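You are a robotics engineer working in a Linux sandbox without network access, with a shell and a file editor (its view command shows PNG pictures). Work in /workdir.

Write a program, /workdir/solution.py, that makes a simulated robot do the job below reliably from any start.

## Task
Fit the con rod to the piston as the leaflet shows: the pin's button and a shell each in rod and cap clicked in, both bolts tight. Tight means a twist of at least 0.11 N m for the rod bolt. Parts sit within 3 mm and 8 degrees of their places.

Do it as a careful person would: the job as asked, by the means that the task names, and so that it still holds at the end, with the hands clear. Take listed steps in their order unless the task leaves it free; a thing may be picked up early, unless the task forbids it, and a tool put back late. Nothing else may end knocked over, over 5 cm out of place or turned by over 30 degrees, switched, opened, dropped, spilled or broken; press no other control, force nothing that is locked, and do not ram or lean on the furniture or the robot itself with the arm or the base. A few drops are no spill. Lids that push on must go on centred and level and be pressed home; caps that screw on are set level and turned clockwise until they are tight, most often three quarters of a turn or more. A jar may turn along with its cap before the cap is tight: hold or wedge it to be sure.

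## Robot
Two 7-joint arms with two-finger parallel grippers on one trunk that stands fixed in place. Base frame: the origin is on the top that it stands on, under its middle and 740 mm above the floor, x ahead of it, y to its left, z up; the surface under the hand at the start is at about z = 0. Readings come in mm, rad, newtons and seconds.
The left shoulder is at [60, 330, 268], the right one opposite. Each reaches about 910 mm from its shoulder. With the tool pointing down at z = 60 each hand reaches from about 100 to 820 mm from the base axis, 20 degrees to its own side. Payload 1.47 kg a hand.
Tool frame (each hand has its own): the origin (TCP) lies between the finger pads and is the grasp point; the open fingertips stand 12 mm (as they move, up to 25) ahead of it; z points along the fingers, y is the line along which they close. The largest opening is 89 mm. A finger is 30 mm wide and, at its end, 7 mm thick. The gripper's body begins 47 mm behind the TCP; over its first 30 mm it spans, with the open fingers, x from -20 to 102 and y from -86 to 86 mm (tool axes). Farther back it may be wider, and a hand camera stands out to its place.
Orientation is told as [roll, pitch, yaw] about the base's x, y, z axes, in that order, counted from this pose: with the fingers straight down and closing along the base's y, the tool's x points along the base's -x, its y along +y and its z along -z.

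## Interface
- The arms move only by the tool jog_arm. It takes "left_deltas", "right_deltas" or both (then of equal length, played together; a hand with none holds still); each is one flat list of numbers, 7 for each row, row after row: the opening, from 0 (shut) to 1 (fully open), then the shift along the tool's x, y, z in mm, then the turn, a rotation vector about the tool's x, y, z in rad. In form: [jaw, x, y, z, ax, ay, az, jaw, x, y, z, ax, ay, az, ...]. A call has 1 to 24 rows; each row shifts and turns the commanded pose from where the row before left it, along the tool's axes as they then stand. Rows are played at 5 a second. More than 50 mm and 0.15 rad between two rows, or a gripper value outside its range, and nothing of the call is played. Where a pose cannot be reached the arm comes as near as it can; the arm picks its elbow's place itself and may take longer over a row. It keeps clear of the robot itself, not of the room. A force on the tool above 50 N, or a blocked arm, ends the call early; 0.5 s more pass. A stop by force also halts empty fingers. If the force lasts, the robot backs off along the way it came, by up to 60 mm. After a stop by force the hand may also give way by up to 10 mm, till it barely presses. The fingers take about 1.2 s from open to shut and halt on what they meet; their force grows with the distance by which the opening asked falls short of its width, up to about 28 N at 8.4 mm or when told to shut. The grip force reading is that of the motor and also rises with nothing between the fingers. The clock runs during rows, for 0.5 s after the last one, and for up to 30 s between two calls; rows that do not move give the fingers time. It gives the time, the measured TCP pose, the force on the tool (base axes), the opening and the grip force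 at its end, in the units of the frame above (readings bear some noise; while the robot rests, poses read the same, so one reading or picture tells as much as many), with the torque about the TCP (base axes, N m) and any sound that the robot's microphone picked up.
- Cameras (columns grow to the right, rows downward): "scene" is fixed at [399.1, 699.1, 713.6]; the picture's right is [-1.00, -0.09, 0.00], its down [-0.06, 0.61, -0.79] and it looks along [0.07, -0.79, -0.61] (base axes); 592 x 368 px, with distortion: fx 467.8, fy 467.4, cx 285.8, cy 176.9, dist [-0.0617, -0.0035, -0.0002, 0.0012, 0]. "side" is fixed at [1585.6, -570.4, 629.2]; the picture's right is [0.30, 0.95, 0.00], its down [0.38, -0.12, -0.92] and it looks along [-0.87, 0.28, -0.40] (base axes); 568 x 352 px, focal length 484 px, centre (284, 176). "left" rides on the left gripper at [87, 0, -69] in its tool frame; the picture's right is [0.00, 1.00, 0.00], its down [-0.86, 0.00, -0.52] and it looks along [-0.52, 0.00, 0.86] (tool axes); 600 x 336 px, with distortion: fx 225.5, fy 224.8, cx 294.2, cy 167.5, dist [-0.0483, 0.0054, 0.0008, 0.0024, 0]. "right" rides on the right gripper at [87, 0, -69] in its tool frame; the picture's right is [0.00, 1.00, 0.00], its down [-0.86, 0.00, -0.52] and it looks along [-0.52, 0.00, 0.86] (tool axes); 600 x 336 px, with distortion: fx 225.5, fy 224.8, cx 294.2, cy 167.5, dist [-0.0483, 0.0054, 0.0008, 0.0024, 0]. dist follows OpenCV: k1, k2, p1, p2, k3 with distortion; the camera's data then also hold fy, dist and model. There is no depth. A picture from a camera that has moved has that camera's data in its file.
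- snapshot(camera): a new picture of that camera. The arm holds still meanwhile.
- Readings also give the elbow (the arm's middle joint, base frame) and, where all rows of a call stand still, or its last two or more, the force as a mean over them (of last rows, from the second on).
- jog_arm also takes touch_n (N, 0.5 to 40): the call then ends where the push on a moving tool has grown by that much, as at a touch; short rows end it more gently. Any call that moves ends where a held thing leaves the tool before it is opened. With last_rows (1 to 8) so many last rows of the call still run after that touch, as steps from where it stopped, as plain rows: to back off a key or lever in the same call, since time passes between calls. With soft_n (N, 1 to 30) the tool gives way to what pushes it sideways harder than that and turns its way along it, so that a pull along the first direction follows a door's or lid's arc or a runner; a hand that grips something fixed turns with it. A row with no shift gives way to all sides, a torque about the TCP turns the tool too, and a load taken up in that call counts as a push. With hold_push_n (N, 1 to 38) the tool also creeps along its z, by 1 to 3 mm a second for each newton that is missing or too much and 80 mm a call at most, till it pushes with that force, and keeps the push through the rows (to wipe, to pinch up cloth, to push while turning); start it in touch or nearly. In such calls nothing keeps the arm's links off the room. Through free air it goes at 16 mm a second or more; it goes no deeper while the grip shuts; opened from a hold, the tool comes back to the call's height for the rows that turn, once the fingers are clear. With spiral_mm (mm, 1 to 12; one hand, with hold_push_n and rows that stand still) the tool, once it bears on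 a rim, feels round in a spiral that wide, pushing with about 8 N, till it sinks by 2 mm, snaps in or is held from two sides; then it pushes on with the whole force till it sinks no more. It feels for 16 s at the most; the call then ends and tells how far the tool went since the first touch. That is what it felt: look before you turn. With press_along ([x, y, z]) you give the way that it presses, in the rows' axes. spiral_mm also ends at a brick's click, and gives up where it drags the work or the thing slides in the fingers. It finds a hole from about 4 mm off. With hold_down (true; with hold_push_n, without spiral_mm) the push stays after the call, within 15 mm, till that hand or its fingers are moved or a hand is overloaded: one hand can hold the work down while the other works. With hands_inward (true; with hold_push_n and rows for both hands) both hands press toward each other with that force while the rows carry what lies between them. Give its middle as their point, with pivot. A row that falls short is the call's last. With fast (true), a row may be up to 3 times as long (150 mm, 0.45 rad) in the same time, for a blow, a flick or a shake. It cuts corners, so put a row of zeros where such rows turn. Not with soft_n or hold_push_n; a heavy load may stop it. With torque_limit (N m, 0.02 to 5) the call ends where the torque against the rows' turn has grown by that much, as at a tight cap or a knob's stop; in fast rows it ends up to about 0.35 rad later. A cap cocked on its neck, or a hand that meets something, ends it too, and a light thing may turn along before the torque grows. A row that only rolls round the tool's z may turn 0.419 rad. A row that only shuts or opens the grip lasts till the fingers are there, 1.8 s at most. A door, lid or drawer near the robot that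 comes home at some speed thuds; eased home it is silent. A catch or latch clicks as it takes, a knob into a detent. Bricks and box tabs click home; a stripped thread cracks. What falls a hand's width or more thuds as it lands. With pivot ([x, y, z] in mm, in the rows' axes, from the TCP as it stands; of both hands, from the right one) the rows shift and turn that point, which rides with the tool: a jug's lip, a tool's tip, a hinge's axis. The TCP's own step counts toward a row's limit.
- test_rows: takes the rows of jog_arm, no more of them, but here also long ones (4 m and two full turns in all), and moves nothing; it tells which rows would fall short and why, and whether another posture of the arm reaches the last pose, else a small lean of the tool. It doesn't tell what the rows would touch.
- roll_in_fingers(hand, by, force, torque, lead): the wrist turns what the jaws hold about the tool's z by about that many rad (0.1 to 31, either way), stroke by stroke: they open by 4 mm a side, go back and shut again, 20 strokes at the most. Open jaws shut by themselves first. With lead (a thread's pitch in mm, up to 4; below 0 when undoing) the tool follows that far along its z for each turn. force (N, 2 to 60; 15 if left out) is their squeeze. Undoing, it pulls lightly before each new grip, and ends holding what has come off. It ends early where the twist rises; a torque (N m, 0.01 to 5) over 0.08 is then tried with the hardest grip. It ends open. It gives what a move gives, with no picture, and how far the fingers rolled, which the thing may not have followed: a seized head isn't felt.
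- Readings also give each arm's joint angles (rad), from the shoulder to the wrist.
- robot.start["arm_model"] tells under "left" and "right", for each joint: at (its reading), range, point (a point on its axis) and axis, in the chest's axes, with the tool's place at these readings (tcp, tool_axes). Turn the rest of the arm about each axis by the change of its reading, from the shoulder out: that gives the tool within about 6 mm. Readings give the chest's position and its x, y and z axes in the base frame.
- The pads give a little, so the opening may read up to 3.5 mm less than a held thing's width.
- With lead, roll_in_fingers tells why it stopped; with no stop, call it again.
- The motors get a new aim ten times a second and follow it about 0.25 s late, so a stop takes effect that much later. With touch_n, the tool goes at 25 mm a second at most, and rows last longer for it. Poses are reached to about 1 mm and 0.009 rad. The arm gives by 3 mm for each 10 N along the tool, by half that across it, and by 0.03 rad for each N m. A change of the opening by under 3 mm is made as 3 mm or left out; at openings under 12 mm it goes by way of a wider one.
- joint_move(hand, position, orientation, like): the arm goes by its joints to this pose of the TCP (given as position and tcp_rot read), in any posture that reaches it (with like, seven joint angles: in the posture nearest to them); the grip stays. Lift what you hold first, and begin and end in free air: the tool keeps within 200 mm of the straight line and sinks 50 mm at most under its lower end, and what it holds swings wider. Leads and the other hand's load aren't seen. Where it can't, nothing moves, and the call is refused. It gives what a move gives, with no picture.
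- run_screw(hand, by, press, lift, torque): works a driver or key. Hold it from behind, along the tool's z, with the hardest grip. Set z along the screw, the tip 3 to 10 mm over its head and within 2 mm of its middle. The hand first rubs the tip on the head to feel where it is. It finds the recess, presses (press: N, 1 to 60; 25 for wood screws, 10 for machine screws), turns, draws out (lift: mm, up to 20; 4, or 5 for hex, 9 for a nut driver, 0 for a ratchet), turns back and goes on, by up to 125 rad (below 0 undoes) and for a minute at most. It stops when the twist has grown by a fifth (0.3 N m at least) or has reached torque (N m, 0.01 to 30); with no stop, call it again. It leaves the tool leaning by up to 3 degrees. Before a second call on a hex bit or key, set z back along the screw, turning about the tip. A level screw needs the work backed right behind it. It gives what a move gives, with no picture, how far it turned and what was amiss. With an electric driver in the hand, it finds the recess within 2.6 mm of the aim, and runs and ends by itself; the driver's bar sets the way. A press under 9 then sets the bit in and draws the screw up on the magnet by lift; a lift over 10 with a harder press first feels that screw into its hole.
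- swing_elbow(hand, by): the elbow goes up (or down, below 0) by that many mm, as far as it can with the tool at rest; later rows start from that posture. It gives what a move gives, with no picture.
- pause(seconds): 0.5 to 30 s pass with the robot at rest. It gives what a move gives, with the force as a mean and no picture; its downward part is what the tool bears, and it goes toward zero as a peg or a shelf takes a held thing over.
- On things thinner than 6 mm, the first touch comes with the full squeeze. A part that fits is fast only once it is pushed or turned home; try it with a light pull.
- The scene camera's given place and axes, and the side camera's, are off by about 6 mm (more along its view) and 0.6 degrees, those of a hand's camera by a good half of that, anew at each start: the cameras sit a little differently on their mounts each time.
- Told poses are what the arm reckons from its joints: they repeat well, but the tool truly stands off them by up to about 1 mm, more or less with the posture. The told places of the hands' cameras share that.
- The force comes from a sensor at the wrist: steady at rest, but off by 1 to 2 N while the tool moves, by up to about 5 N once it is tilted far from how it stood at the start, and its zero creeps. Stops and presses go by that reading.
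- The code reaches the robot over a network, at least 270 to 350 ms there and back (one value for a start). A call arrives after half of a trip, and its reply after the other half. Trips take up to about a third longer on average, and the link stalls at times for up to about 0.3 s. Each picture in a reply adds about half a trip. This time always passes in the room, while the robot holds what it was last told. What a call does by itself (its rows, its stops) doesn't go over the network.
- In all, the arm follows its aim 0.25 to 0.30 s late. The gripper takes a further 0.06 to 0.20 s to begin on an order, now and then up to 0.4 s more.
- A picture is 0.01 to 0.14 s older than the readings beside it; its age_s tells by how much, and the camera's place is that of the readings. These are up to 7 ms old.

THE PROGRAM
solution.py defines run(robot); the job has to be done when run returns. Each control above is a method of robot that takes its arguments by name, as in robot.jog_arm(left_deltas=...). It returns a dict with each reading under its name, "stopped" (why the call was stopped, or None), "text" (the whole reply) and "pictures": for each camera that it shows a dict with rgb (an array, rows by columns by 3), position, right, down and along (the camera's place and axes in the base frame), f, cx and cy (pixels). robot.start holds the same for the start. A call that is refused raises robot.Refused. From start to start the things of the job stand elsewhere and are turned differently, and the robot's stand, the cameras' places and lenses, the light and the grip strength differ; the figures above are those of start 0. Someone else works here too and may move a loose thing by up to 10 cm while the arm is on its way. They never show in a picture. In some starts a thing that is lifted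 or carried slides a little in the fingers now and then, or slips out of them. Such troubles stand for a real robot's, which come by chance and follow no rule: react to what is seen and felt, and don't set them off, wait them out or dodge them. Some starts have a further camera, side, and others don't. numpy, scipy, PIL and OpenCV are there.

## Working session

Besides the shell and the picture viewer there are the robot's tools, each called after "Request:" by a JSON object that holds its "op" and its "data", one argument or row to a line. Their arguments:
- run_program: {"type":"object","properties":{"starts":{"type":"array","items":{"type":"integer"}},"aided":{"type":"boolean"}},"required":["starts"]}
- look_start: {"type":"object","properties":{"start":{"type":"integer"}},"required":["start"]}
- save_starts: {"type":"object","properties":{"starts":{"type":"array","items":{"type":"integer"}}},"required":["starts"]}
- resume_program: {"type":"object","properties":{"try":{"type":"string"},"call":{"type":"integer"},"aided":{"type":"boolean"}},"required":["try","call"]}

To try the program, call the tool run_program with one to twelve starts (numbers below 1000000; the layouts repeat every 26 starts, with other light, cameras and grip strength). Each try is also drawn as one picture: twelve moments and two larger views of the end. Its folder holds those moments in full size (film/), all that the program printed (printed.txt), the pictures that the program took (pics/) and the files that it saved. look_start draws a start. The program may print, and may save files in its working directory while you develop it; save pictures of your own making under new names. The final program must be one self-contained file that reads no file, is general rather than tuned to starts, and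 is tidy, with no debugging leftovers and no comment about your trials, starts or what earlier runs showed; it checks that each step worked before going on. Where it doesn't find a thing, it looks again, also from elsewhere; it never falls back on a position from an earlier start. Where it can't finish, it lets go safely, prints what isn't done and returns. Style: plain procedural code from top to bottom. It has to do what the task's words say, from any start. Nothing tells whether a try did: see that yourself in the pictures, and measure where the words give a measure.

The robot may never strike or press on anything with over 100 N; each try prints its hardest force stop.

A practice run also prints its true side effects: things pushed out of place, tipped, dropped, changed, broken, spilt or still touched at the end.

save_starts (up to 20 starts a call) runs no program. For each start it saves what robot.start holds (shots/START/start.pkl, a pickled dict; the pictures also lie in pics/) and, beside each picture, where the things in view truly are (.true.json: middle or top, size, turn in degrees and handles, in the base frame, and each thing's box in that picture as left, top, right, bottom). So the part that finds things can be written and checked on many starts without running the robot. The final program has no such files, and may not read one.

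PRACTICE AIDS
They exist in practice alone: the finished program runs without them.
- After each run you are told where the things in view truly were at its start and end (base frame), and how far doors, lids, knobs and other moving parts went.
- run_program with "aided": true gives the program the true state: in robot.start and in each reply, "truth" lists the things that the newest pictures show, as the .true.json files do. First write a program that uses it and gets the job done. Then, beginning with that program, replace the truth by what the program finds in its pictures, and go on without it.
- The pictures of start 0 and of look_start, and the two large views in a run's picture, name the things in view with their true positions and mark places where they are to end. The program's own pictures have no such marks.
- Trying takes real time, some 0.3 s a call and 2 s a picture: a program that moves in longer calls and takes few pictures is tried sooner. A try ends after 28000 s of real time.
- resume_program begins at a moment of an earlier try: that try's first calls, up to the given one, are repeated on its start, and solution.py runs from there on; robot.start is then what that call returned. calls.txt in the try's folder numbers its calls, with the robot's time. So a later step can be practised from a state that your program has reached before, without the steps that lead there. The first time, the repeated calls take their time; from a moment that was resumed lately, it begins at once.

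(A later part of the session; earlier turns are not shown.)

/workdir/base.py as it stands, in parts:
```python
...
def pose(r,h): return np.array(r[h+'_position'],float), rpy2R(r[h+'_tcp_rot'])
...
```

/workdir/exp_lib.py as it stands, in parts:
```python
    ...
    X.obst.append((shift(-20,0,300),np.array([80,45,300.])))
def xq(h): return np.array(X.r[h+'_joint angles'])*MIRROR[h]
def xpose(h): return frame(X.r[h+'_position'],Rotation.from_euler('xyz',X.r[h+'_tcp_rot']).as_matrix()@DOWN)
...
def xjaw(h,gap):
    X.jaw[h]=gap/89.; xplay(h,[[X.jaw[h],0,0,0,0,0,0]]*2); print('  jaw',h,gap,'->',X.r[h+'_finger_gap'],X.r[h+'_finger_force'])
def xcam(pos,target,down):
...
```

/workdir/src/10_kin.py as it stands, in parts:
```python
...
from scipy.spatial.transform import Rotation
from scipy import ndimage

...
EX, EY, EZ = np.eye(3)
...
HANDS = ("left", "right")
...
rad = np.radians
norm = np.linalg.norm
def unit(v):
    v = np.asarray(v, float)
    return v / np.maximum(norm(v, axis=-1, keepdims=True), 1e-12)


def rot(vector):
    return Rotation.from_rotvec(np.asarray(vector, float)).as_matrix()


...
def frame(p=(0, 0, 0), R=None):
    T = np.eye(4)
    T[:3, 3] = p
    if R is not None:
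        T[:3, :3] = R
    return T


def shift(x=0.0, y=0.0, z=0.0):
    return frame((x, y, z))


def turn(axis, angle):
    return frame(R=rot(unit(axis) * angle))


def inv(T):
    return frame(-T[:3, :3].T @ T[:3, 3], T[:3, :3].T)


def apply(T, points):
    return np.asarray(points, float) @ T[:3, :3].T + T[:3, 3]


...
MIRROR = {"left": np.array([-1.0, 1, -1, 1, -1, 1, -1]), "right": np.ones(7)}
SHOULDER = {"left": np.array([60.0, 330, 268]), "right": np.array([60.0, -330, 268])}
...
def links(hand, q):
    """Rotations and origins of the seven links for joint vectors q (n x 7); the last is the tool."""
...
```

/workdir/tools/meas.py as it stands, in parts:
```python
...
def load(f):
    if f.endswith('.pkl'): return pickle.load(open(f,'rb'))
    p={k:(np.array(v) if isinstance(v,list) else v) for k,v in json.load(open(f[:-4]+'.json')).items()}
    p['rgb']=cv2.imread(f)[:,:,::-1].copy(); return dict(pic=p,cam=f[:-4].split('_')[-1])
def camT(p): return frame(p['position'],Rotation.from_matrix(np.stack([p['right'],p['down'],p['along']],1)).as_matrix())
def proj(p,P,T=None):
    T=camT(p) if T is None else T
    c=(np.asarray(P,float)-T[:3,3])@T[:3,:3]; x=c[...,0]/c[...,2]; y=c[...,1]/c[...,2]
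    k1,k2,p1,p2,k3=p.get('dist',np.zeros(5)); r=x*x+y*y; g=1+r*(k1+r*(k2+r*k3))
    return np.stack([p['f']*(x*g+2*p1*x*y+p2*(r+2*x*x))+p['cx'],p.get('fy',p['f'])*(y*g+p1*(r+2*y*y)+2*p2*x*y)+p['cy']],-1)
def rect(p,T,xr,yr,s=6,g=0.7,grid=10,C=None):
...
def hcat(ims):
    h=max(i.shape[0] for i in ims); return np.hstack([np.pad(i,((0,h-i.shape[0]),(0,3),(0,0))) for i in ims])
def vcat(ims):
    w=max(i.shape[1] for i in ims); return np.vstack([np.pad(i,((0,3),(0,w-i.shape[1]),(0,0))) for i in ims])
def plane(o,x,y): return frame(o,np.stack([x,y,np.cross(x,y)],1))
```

View /workdir/v/a.png

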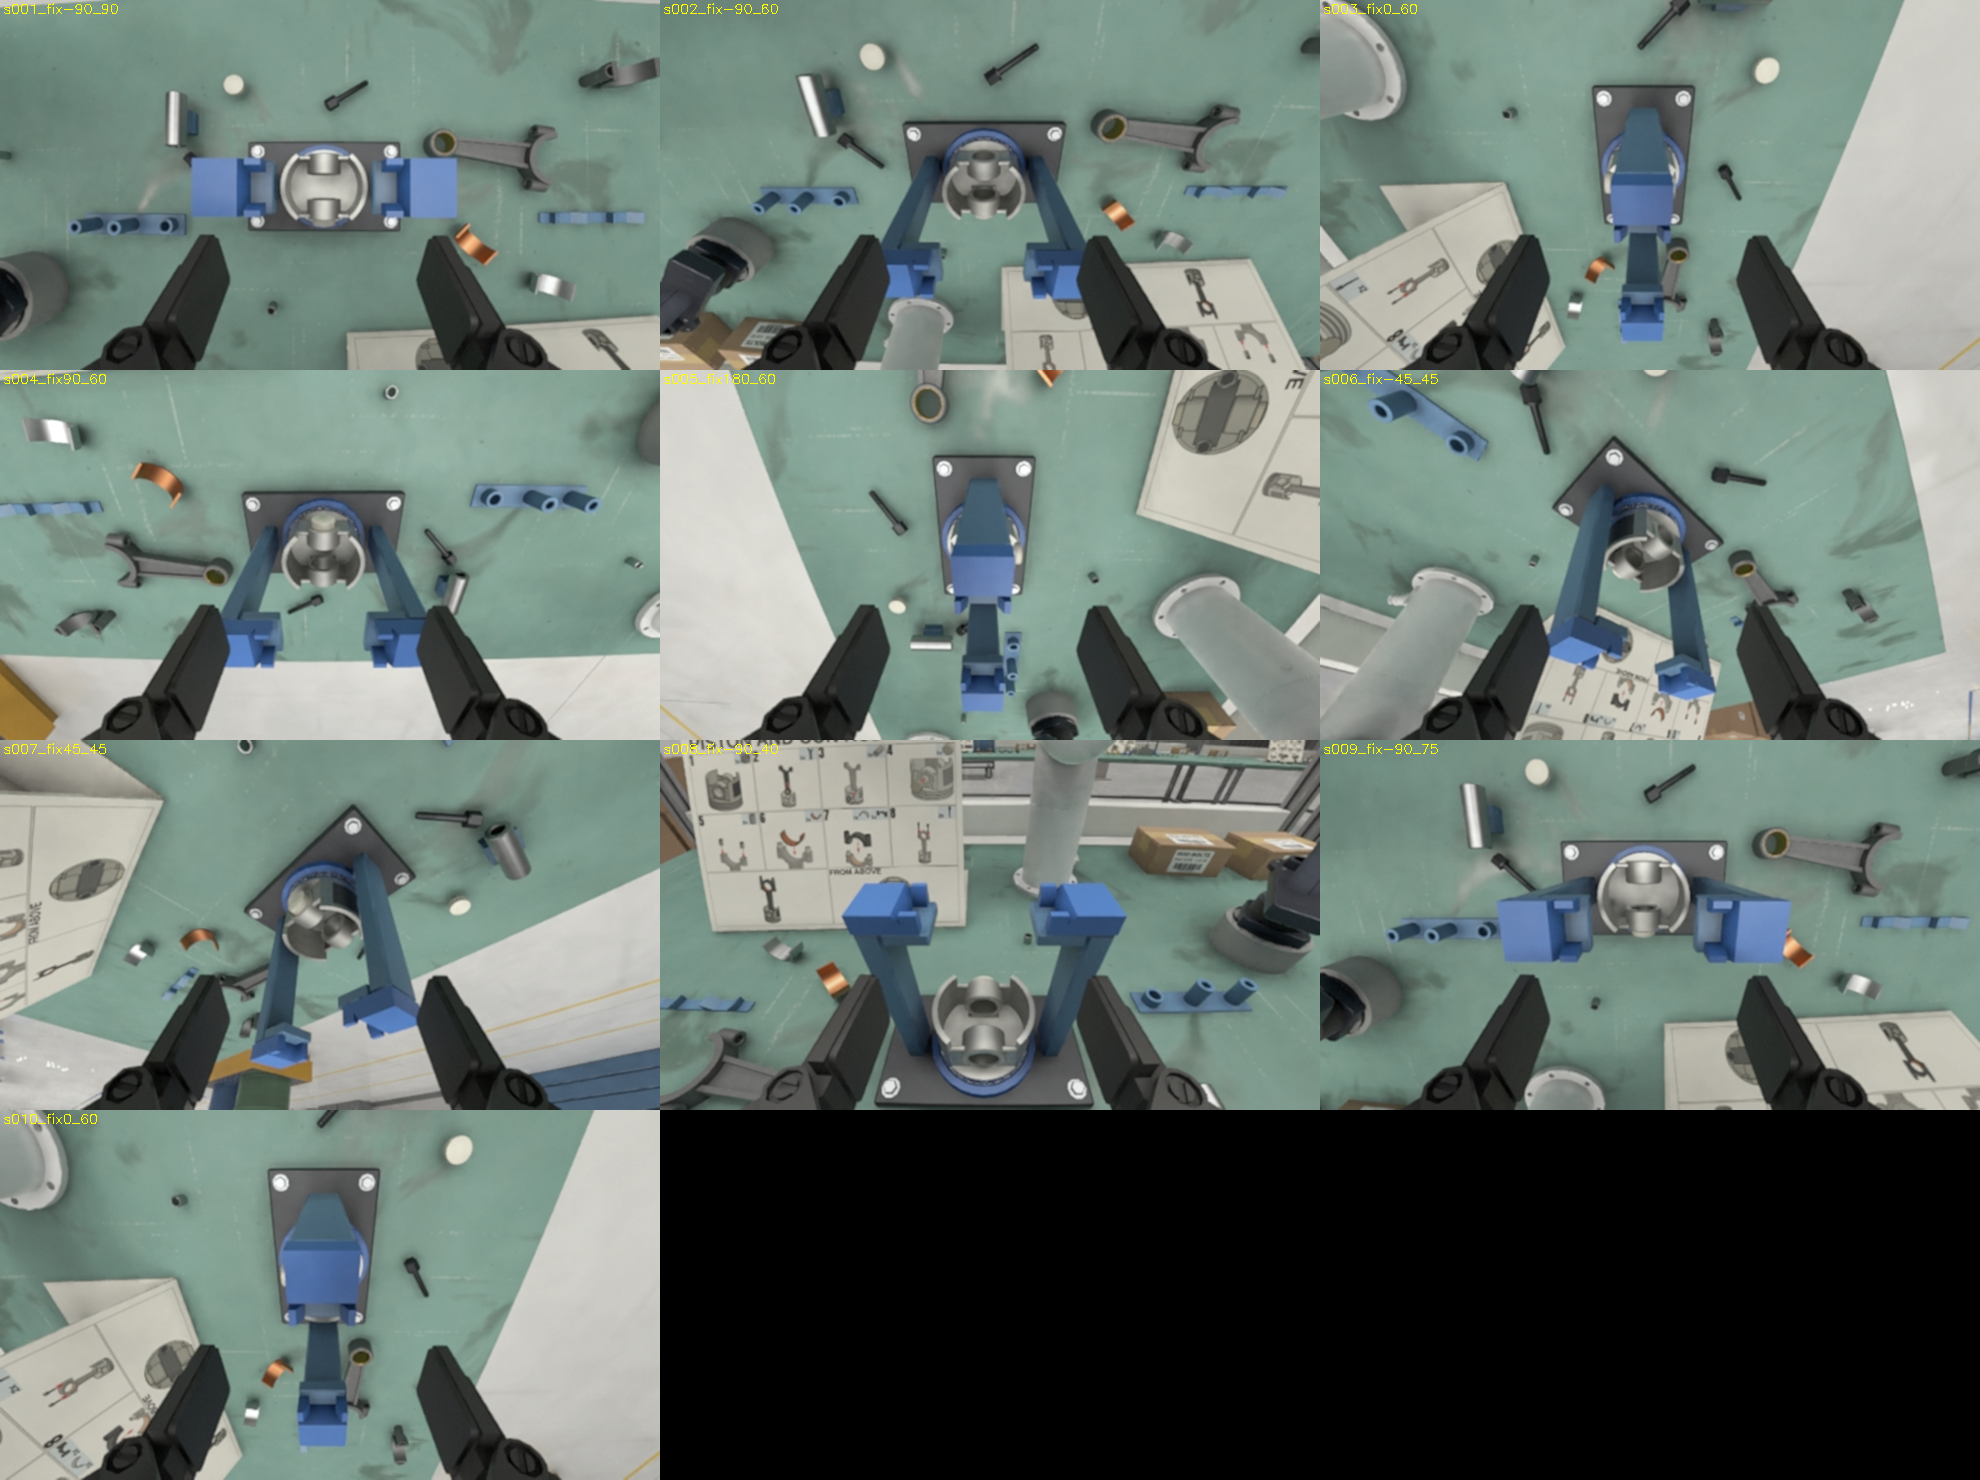

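```bash
cd /workdir; cat >> tools/meas.py <<'EOF'
from scipy.optimize import least_squares
def vec2T(x): return frame(x[:3],rot(x[3:6]))
def screw_obs(p,F,C=np.eye(4)):
    out=[]
    g=p['rgb'].astype(float).min(2)
    for i,(sx,sy) in enumerate([(1,1),(1,-1),(-1,1),(-1,-1)]):
        P=apply(F,[sx*75,sy*40,10]); T=camT(p)@C
        dist=(P-T[:3,3])@T[:3,2]
        if dist<30: continue
        uv=proj(p,P,T); r=int(14*p['f']/dist)+2
        x,y=int(round(uv[0])),int(round(uv[1]))
        if x-r<0 or y-r<0 or x+r>=g.shape[1] or y+r>=g.shape[0]: continue
        w=g[y-r:y+r+1,x-r:x+r+1]; m=ndimage.binary_fill_holes(w>150)
        lab,n=ndimage.label(m)
        if n==0: continue
        a=ndimage.sum(m,lab,range(1,n+1)); k=a.argmax()+1; m=lab==k
        if m[0].any() or m[-1].any() or m[:,0].any() or m[:,-1].any(): continue
        cz=abs(unit(P-T[:3,3])[2]); ca=unit(P-T[:3,3])@T[:3,2]
        area=m.sum()*(dist/p['f'])**2*ca/cz
        cy,cx=ndimage.center_of_mass(m); out.append((i,np.array([cx+x-r,cy+y-r]),area))
    return out
EOF
cat > /tmp/m.py <<'EOF'
exec(open('tools/meas.py').read())
import glob
fs=sorted(glob.glob('runs/007_start0/*.pkl'))
F=frame([382.3,-183.8,0],rot(EZ*rad(135)))
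obs=[]
for f in fs:
    d=load(f); o=screw_obs(d['pic'],F); print(f[-18:],[(i,int(a)) for i,u,a in o])
    obs+=[(d['pic'],i,u) for i,u,a in o if 110<a<230]
def res(x):
    C=vec2T(x[:6]); Ff=F@frame([x[6],x[7],0],rot(EZ*x[8]))
    S=np.array([(1,1),(1,-1),(-1,1),(-1,-1)])
    return np.concatenate([proj(p,apply(Ff,[S[i,0]*x[9],S[i,1]*x[10],x[11]]),camT(p)@C)-u for p,i,u in obs])
r=least_squares(res,[0,0,0,0,0,0,0,0,0,75,40,10],loss='soft_l1',f_scale=0.3)
print(r.x[:3],np.degrees(r.x[3:6]),r.x[6:8],np.degrees(r.x[8]),r.x[9:],np.sqrt(np.mean(r.fun**2)),len(obs))
print(np.sqrt(np.diag(np.linalg.inv(r.jac.T@r.jac)))*0.3)
C=vec2T(r.x[:6]);F=F@frame([r.x[6],r.x[7],0],rot(EZ*r.x[8]))
pickle.dump((C,F),open('/tmp/cal0.pkl','wb'))
def R_(f,pl,xr,yr,s=6,**k):
    p=load(f)['pic']; return rect(p,F@pl,xr,yr,s,C=camT(p)@C,**k)
g=lambda n: glob.glob('runs/007_start0/s%03d*'%n)[0]
a=hcat([R_(g(1),plane([0,0,175],EX,EY),(-90,90),(-30,30),5),R_(g(9),plane([0,0,175],EX,EY),(-90,90),(-30,30),5)])
b=hcat([R_('runs/004_start0/pics/079_left.png',plane([0,-18,0],EX,EZ),(-90,90),(110,190),5),R_(g(8),plane([0,-18,0],EX,EZ),(-90,90),(110,190),5)])
c=hcat([R_('runs/004_start0/pics/072_left.png',plane([0,-38,0],EX,EZ),(-60,60),(0,90),5),R_(g(8),plane([0,-38,0],EX,EZ),(-60,60),(0,90),5),R_(g(1),plane([0,0,50],EX,EY),(-55,55),(-50,50),5)])
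cv2.imwrite('v/a.png',vcat([a,b,c]))
EOF
python3 /tmp/m.py
```

```text
s001_fix-90_90.pkl [(0, 126), (1, 204)]
s002_fix-90_60.pkl [(1, 197)]
0/s003_fix0_60.pkl [(0, 206), (1, 196), (2, 62), (3, 83)]
/s004_fix90_60.pkl []
s005_fix180_60.pkl [(0, 134), (1, 89), (2, 217), (3, 214)]
s006_fix-45_45.pkl [(0, 132), (1, 204), (3, 57)]
/s007_fix45_45.pkl [(0, 192), (1, 52), (2, 60)]
s008_fix-90_40.pkl []
s009_fix-90_75.pkl [(1, 204)]
0/s010_fix0_60.pkl [(0, 205), (1, 195), (2, 25), (3, 75)]
tart0/s011_pin.pkl [(1, 8)]
tart0/s012_pin.pkl [(0, 23), (3, 14)]
rt0/s013_strip.pkl [(0, 53)]
t0/s014_button.pkl []
art0/s015_bolt.pkl [(3, 50)]
art0/s016_bolt.pkl []
art0/s017_mast.pkl [(0, 19)]
[0.69 1.59 1.15] [ 0.54 -0.12 -0.25] [-0.49  0.48] 0.20684334378055663 [82.48 43.47 12.88] 0.29723552762144645 14
[2.14 2.31 2.7  0.01 0.01 0.01 0.16 0.18 0.01 0.78 0.44 0.72]
```

View /workdir/v/a.png

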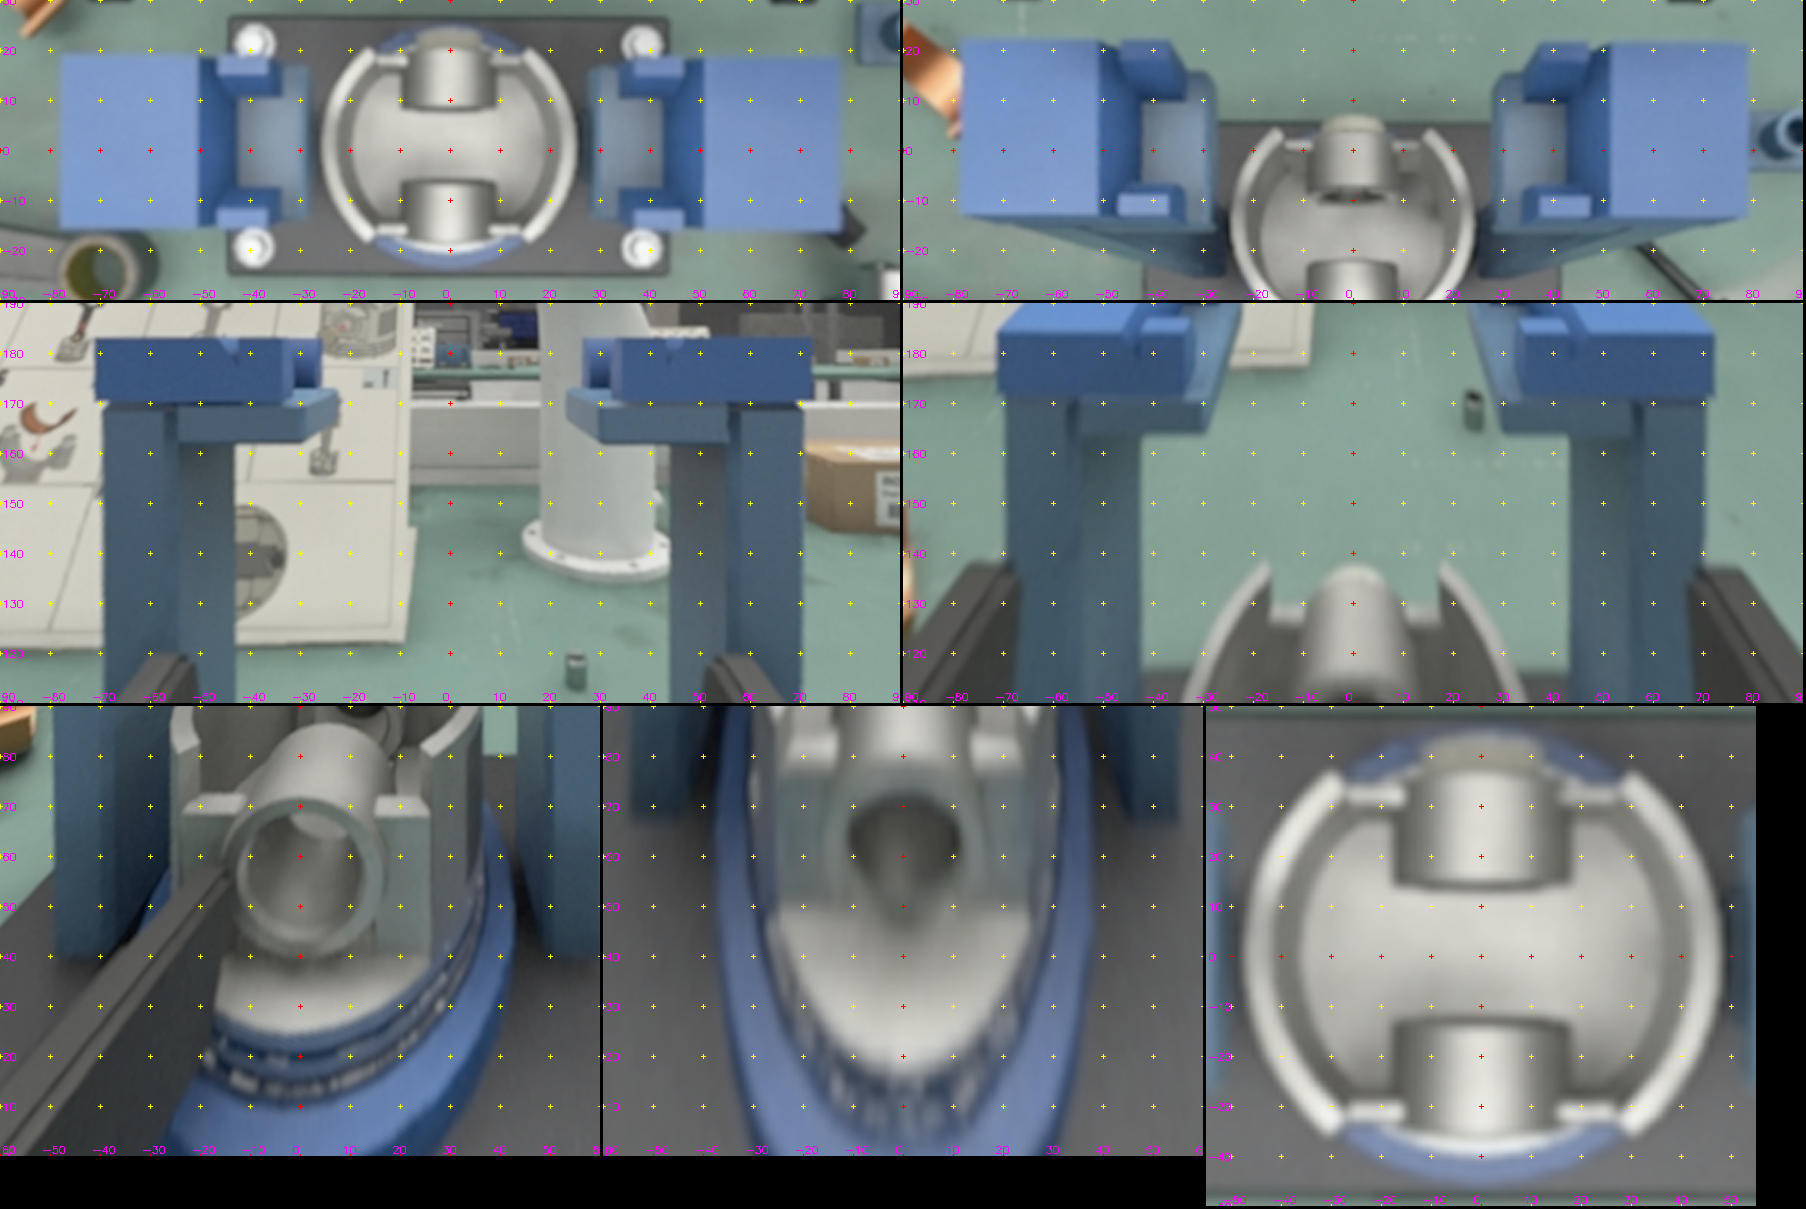

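```bash
cd /workdir; cat > /tmp/m2.py <<'EOF'
exec(open('tools/meas.py').read())
import glob
C,F=pickle.load(open('/tmp/cal0.pkl','rb'))
g=lambda n,r='007': glob.glob('runs/%s_start0/s%03d*'%(r,n))[0]
def R_(f,T,xr,yr,s=6,cal=True,**k):
    p=load(f)['pic']; return rect(p,T,xr,yr,s,C=camT(p)@C if cal else None,**k)
rod=frame([558,-296,0],rot(EZ*rad(38)))
a=hcat([R_(g(17,'006'),rod@plane([0,0,24],-EY,EX),(-90,90),(-50,50),5,False),R_(g(20,'006'),rod@plane([0,0,12],-EY,EX),(-90,90),(-50,50),5,False)])
bt=frame([485,-121,0],rot(EZ*rad(53)))
b=hcat([R_(g(16),bt@plane([0,0,6],EY,-EX),(-40,40),(-25,25),7),R_(g(15),bt@plane([0,0,6],EY,-EX),(-40,40),(-25,25),7),R_(g(14),frame([392,-16,0],rot(EZ*rad(135)))@plane([0,0,0],EX,EZ),(-20,20),(-10,40),7),R_(g(11),F@plane([180,-112,0],EX,EZ),(-25,25),(0,50),7)])
c=hcat([R_(g(13),F@plane([0,0,3],EX,EY),(130,300),(20,90),4),R_(g(2),F@plane([0,0,3],EX,EY),(-420,-240),(10,80),4),R_(g(12),F@plane([180,-80,26],EY,-EX),(-40,40),(-30,30),4)])
cv2.imwrite('v/a.png',vcat([a,b,c]))
ims=[]
for s in (8,11):
    p=load(f'shots/{s}/pics/000_side.png')['pic'] if s==11 else load(f'shots/{s}/pics/000_scene.png')['pic']
    Fs=F if s==8 else frame([210,-250,0],rot(EZ*rad(-90)))
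    ims.append(rect(p,Fs,(-1000,800),(-400,900),0.5,grid=100))
cv2.imwrite('v/b.png',hcat(ims))
EOF
python3 /tmp/m2.py
```

```text
(no output)
```

View /workdir/v/a.png

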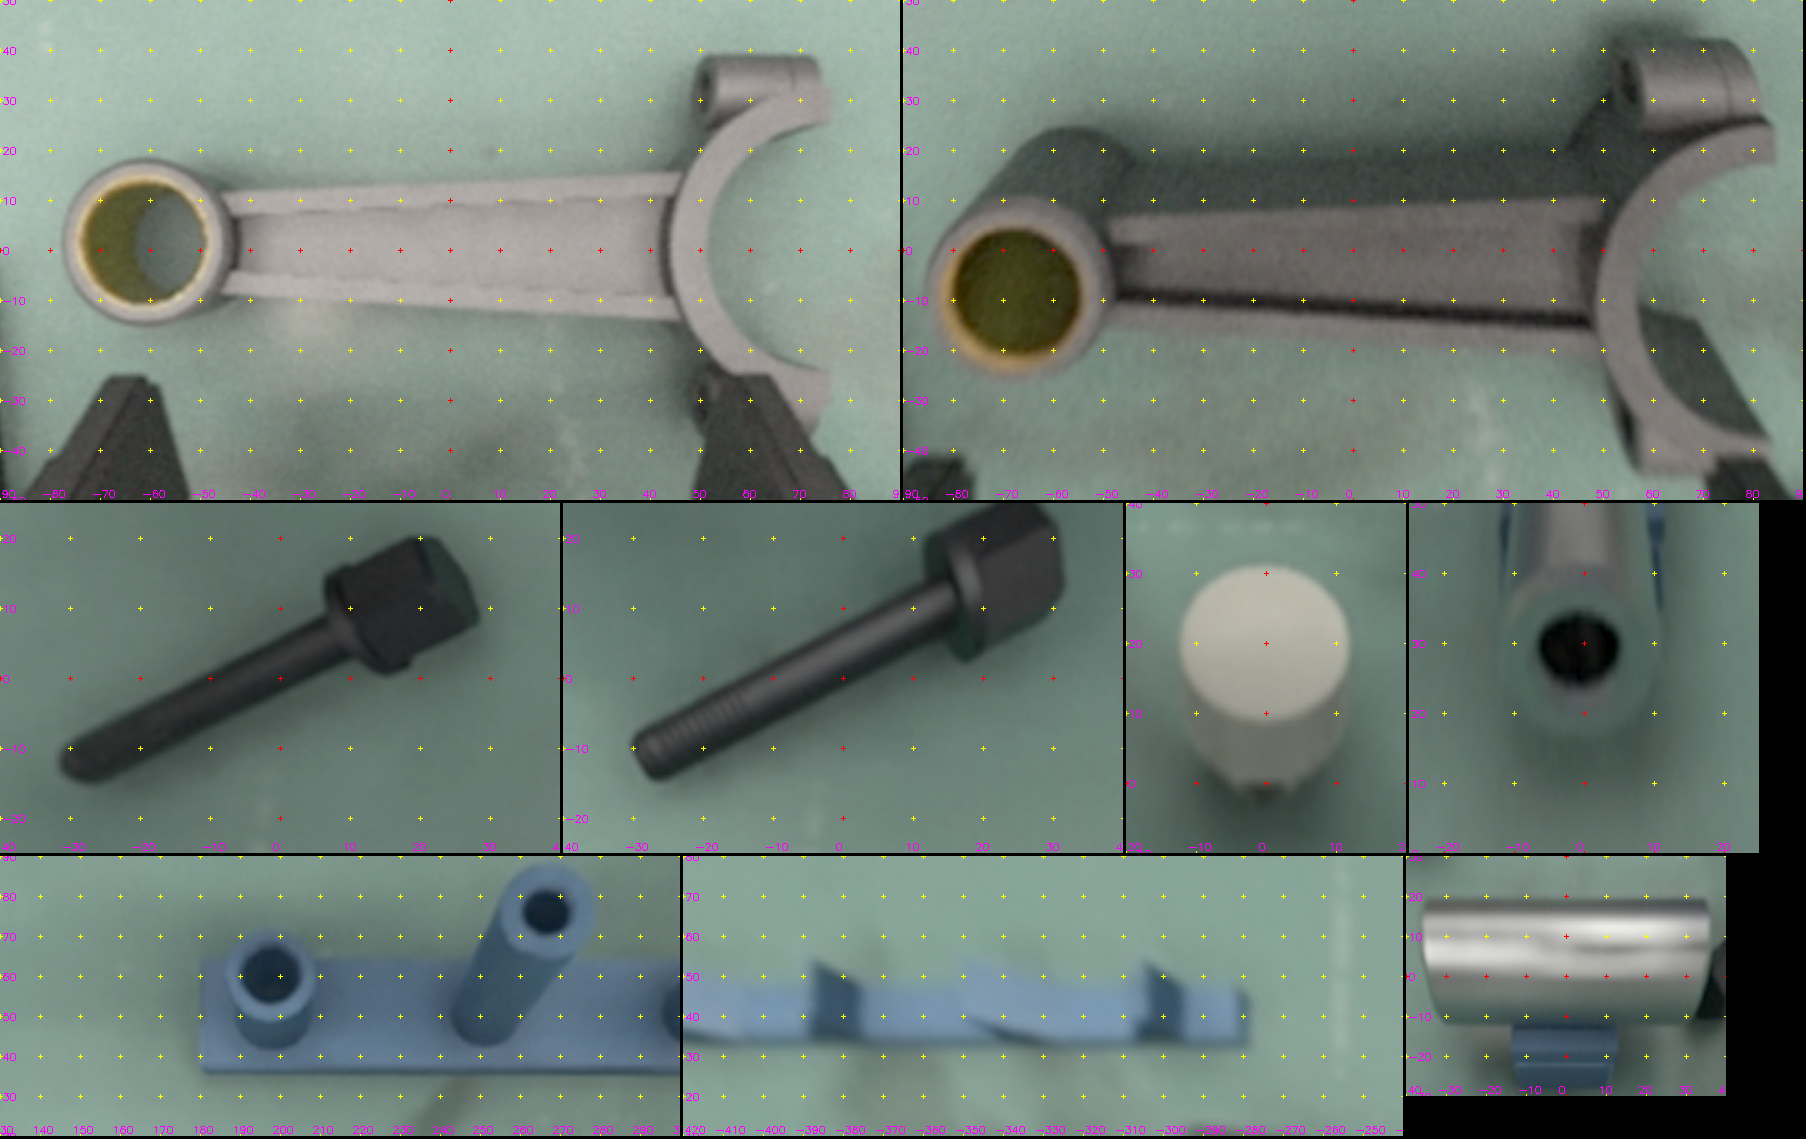

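View /workdir/v/b.png

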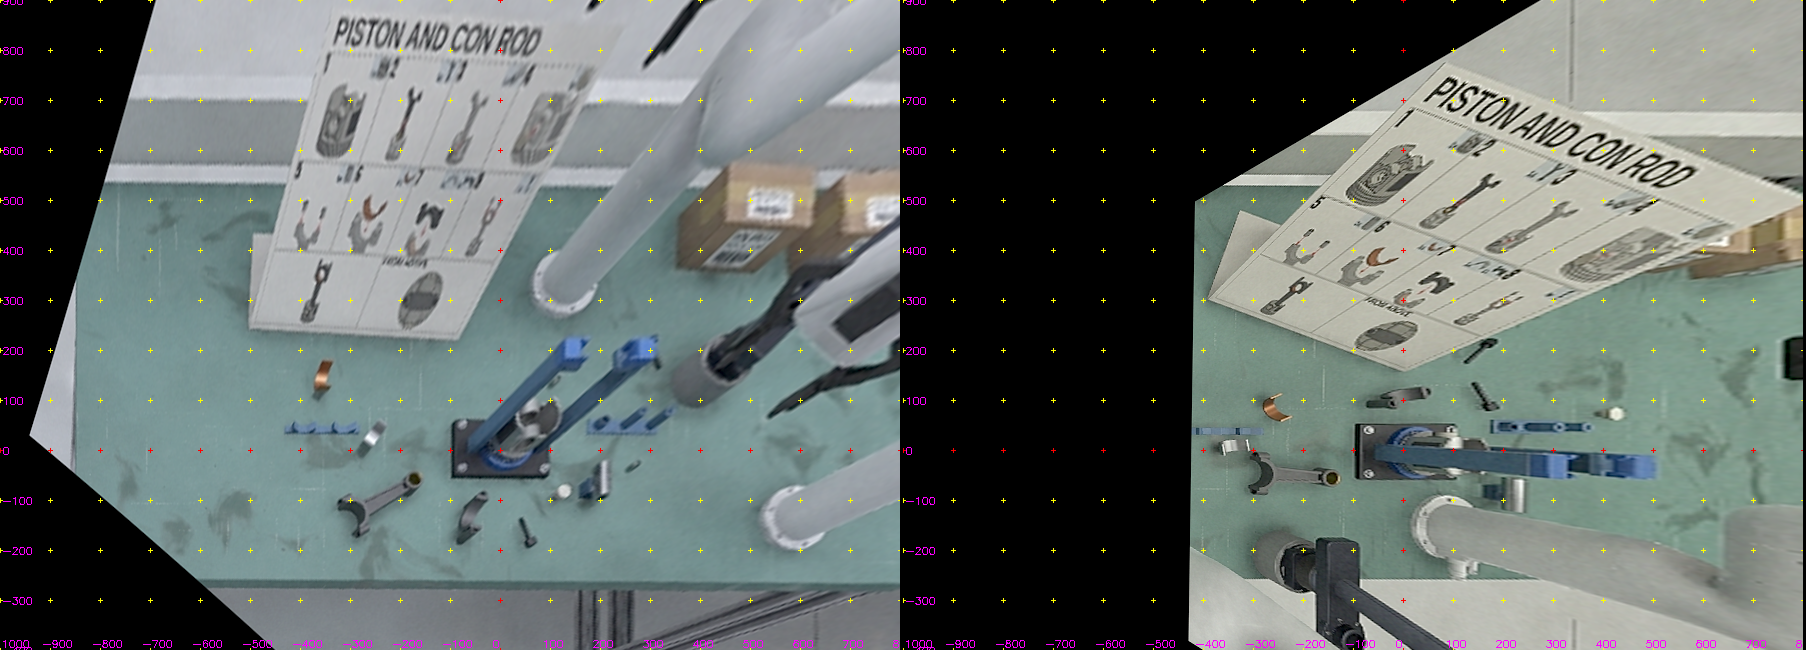

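```bash
cd /workdir
cat > src/20_world.py <<'EOF'


# ----------------------------------------------------------------------------------------------
# What the arms must keep clear of. An obstacle is an upright rounded box: (pose, half size, radius).
# ----------------------------------------------------------------------------------------------
S = {}  # everything that is known about the robot and the bench during a run


def block(T, low, high):
    low, high = np.array(low, float), np.array(high, float)
    return T @ frame((low + high) / 2), np.abs(high - low) / 2, 0.0


def drum(T, radius, low, high):
    return T @ shift(z=(low + high) / 2), np.array([0, 0, (high - low) / 2]), float(radius)


def robot_obstacles():
    world, mast = np.eye(4), shift(-8, 0, 100) @ turn(EY, rad(-11))
    found = {"mast": [drum(world, 46, 0, 48), drum(world, 36, 48, 88), block(world, (-72, -24, 84), (72, 24, 108)),
                      drum(mast, 22, 0, 900), block(mast, (-60, -90, 640), (70, 90, 900))]}
    for hand in HANDS:
        foot = frame(SHOULDER[hand] * [1, 1, 0])
        found[hand + " pedestal"] = [drum(foot, 65, 0, 14), drum(foot, 47, 0, 215), block(foot, (-95, -15, 20), (0, 15, 60))]
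    return found


def bench_obstacles(F):
    """The fixture and what is fixed to the bench with it; F is the fixture's pose."""
    posts = [block(F, (-96, -56, 0), (96, 56, 16))]
    for s in (-1, 1):
        posts += [block(F, (s * 55, -15.5, 0), (s * 71, 15.5, 170)), block(F, (s * 30, -15.5, 162), (s * 60, 15.5, 170)),
                  block(F, (s * 32, -18, 170), (s * 72, 18, 182.5))]
    piston = [drum(F, 49, 0, 22), drum(F, 42, 0, 37), block(F, (-30, -33, 0), (30, 45, 70)),
              block(F, (-42, -32, 0), (-27, 32, 78)), block(F, (27, -32, 0), (42, 32, 78))]
    holders = [block(F, (164, -94, 0), (196, -66, 22)), block(F, (180, 35, 0), (322, 65, 5)),
               drum(F @ shift(197, 50), 11, 0, 18), drum(F @ shift(250, 50), 10, 0, 40), drum(F @ shift(300, 50), 10, 0, 40),
               block(F, (-432, 32, 0), (-277, 48, 14))]
    return {"posts": posts, "piston": piston, "holders": holders, "wall": [block(F, (-1500, 535, -10), (1500, 700, 1500))]}


def distances(points, obstacles):
    """Signed distance from each point (... x 3) to the nearest of the obstacles."""
    flat = points.reshape(-1, 3).astype(np.float32)
    nearest = np.full(len(flat), 200.0, np.float32)
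    low, high = flat.min(axis=0), flat.max(axis=0)
    for T, half, radius in obstacles:
        span = np.abs(T[:3, :3]) @ (half + [radius, radius, 0]) + 110
        if np.any(T[:3, 3] - span > high) or np.any(T[:3, 3] + span < low):
            continue
        x, y, z = np.abs(T[:3, :3].T.astype(np.float32) @ (flat - T[:3, 3].astype(np.float32)).T) - half[:, None].astype(np.float32)
        side = np.hypot(np.maximum(x, 0), np.maximum(y, 0)) + np.minimum(np.maximum(x, y), 0) - radius
        nearest = np.minimum(nearest, np.hypot(np.maximum(side, 0), np.maximum(z, 0)) + np.minimum(np.maximum(side, z), 0))
    return nearest.reshape(points.shape[:-1])


def obstacles(skip=()):
    return [solid for name, solids in S["obstacles"].items() if name not in skip for solid in solids]


def tip(gap):
    """How far the fingertips stand ahead of the TCP at this opening."""
    return -30 + np.sqrt(55.0 ** 2 - (gap / 2 - 8.9) ** 2)


def gripper_balls(gap):
    """Balls (x, y, z, radius) in the tool frame that cover the gripper and its camera."""
    y, z = gap / 2, tip(gap)
    elbow = np.array([np.interp(gap, (0, 24, 89), (39, 49, 73)), np.interp(gap, (0, 24, 89), (-45, -50, -68))])
    joint = np.array([y + 11, z - 46])
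    balls = []
    for s in (-1, 1):
        balls += [(x, s * (y + 3.2), z - d, 3.2) for x in (-12, -4, 4, 12) for d in (3, 10, 18, 26, 35)]
        balls += [(x, s * (y + 8), z - d, 4) for x in (-6, 6) for d in (14, 23, 32)]
        balls += [(x, s * joint[0], joint[1], 8) for x in (-8, 8)]
        balls += [(0, s * p[0], p[1], 10) for p in (elbow, (2 * elbow + joint) / 3, (elbow + 2 * joint) / 3)]
        balls += [(x, s * 38, -60, 17) for x in (-5, 15)] + [(4, s * 27, -88, 31), (2, s * 18, -122, 37)]
        balls += [(-44, s * 9, d, 16) for d in (-92, -112)] + [(x, s * 7, d, 15) for x, d in ((88, -88), (96, -79))]
    balls += [(5, s * 12, -70, 26) for s in (-1, 1)]
    return np.array(balls + [(48, 0, -114, 10), (66, 0, -102, 10), (0, 0, -160, 41)], float)


ARM_BALLS = np.array([(0, 0, 30, -10, 60), (0, 0, -30, -10, 60), (1, 0, 0, 80, 60), (1, 0, 0, 150, 50), (2, 15, 0, 220, 54),
                      (3, 0, 30, 0, 56), (3, 0, -30, 0, 56), (3, -50, 0, 40, 58), (3, -77, 0, 105, 48), (3, -77, 0, 165, 45),
                      (4, 0, 0, -115, 46), (4, 0, 0, -60, 52), (5, 0, 22, 0, 46), (5, 0, -22, 0, 46), (5, -40, 0, 5, 46),
                      (5, -76, 0, 0, 44), (5, -76, 0, 45, 41)], float)


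def arm_balls(hand, q):
    """Centres of the balls that cover the arm at joint vectors q, and the tool's rotations and places."""
    Rs, ps = links(hand, q)
    return np.stack([ps[int(b[0])] + Rs[int(b[0])] @ b[1:4] for b in ARM_BALLS], axis=1), Rs[6], ps[6]


def whole_arm(hand):
    """Balls that cover an arm as it stands, with its gripper and what that holds."""
    centres, R, p = arm_balls(hand, joints(hand)[None])
    tool = tool_balls(hand)
    return np.concatenate([np.c_[centres[0], ARM_BALLS[:, 4]], np.c_[tool[:, :3] @ R[0].T + p[0], tool[:, 3]]])


def tool_balls(hand):
    """A coarse cover of the gripper as it is, with its load."""
    balls = gripper_balls(reading(hand, "finger_gap"))
    fingers = [(0, s * (reading(hand, "finger_gap") / 2 + 4), z, 19) for s in (-1, 1) for z in (12, -12)]
    return np.concatenate([balls[balls[:, 3] >= 10], fingers, S["load"][hand]])


def apart(centres, radii, balls):
    """Least gap between sets of balls (n x m x 3, m) and other balls (k x 4), for each of the n sets."""
    gaps = cdist(centres.reshape(-1, 3), balls[:, :3]) - balls[:, 3]
    return (gaps.min(axis=1).reshape(centres.shape[:2]) - radii).min(axis=1)


def arm_room(hand, q, other=None):
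    """Clearance of the links at joint vectors q from the bench, the rest of the robot and each other."""
    centres, R, p = arm_balls(hand, q)
    radii = ARM_BALLS[:, 4]
    room = np.minimum(distances(centres, obstacles([hand + " pedestal"])), centres[:, :, 2]) - radii
    room[:, :2] += 30
    own = distances(centres[:, 7:], S["obstacles"][hand + " pedestal"]) - radii[7:]
    hand_balls = np.array([(0, 0, 0, 35), (0, 25, -70, 42), (0, -25, -70, 42), (0, 0, -130, 50), (92, 0, -83, 24)], float)
    far = np.concatenate([centres[:, 10:], p[:, None] + hand_balls[:, :3] @ np.swapaxes(R, 1, 2)], axis=1)
    gaps = norm(far[:, :, None] - centres[:, None, :12], axis=3) - np.r_[radii[10:], hand_balls[:, 3]][:, None] - radii[:12]
    folded = np.minimum(gaps[:, :, :4].min(axis=(1, 2)), gaps[:, 7:, 4:].min(axis=(1, 2))) + 8
    room = np.minimum(np.minimum(room.min(axis=1), own.min(axis=1)), folded)
    return room if other is None else np.minimum(room, apart(centres, radii, other))


def tool_room(poses, balls, skip=(), other=None):
    """Clearance of balls that ride on the tool at these poses: from obstacles, and from the bench top."""
    poses = np.asarray(poses)
    centres = poses[:, None, :3, 3] + balls[:, :3] @ np.swapaxes(poses[:, :3, :3], 1, 2)
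    room = (distances(centres, obstacles(skip)) - balls[:, 3]).min(axis=1)
    if other is not None:
        room = np.minimum(room, apart(centres, balls[:, 3], other))
    return room, (centres[:, :, 2] - balls[:, 3]).min(axis=1)


def reading(hand, name):
    return S["reply"][hand + "_" + name]


def joints(hand):
    return np.array(reading(hand, "joint angles")) * MIRROR[hand]
EOF
sed -i 's/^from scipy import ndimage/from scipy.spatial.distance import cdist\nfrom scipy import ndimage/' src/10_kin.py
cat > /tmp/m.py <<'EOF'
exec(open('tools/meas.py').read()); exec(open('src/20_world.py').read())
def draw(p,obs,balls,s=2.4):
    im=cv2.resize(p['rgb'][:,:,::-1],None,fx=s,fy=s,interpolation=cv2.INTER_CUBIC); T=camT(p)
    P=lambda x: tuple(np.round((proj(p,x)+0.5)*s-0.5).astype(int).tolist())
    for b in balls:
        z=(b[:3]-T[:3,3])@T[:3,2]
        if z>120 and norm(proj(p,b[:3])-[300,170])<380: cv2.circle(im,P(b[:3]),int(b[3]*p['f']/z*s),(0,0,255),1)
    for To,h,r in obs:
        if h.max()>600: continue
        if r>0: ring=[(r*np.cos(a),r*np.sin(a)) for a in np.linspace(0,2*np.pi,13)]
        else: ring=[(h[0]*a,h[1]*b) for a,b in ((1,1),(1,-1),(-1,-1),(-1,1),(1,1))]
        for a,b in zip(ring,ring[1:]):
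            for A,B in (((*a,-h[2]),(*b,-h[2])),((*a,h[2]),(*b,h[2])),((*a,-h[2]),(*a,h[2]))):
                A,B=apply(To,A),apply(To,B)
                L=[A+(B-A)*t for t in np.linspace(0,1,9)]; L=[x for x in L if unit(x-T[:3,3])@T[:3,2]>0.6]
                for x,y in zip(L,L[1:]): cv2.line(im,P(x),P(y),(0,255,255),1)
    return im
ims=[]
for s,c,F in ((2,'scene',(453,-255,135)),(21,'side',(210,250,-90)),(15,'side',(160,0,-90)),(11,'side',(210,-250,-90))):
    d=pickle.load(open(f'shots/{s}/start.pkl','rb')); S['reply']=d; S['load']={h:np.zeros((0,4)) for h in HANDS}
    F=frame([F[0],F[1],0],rot(EZ*rad(F[2]))); S['obstacles']={**robot_obstacles(),**bench_obstacles(F)}
    ims.append(draw(d['pictures'][c],obstacles(),np.concatenate([whole_arm(h) for h in HANDS]),1.7))
cv2.imwrite('v/a.png',vcat([hcat(ims[:2]),hcat(ims[2:])]))
EOF
python3 /tmp/m.py
```

```text
(no output)
```

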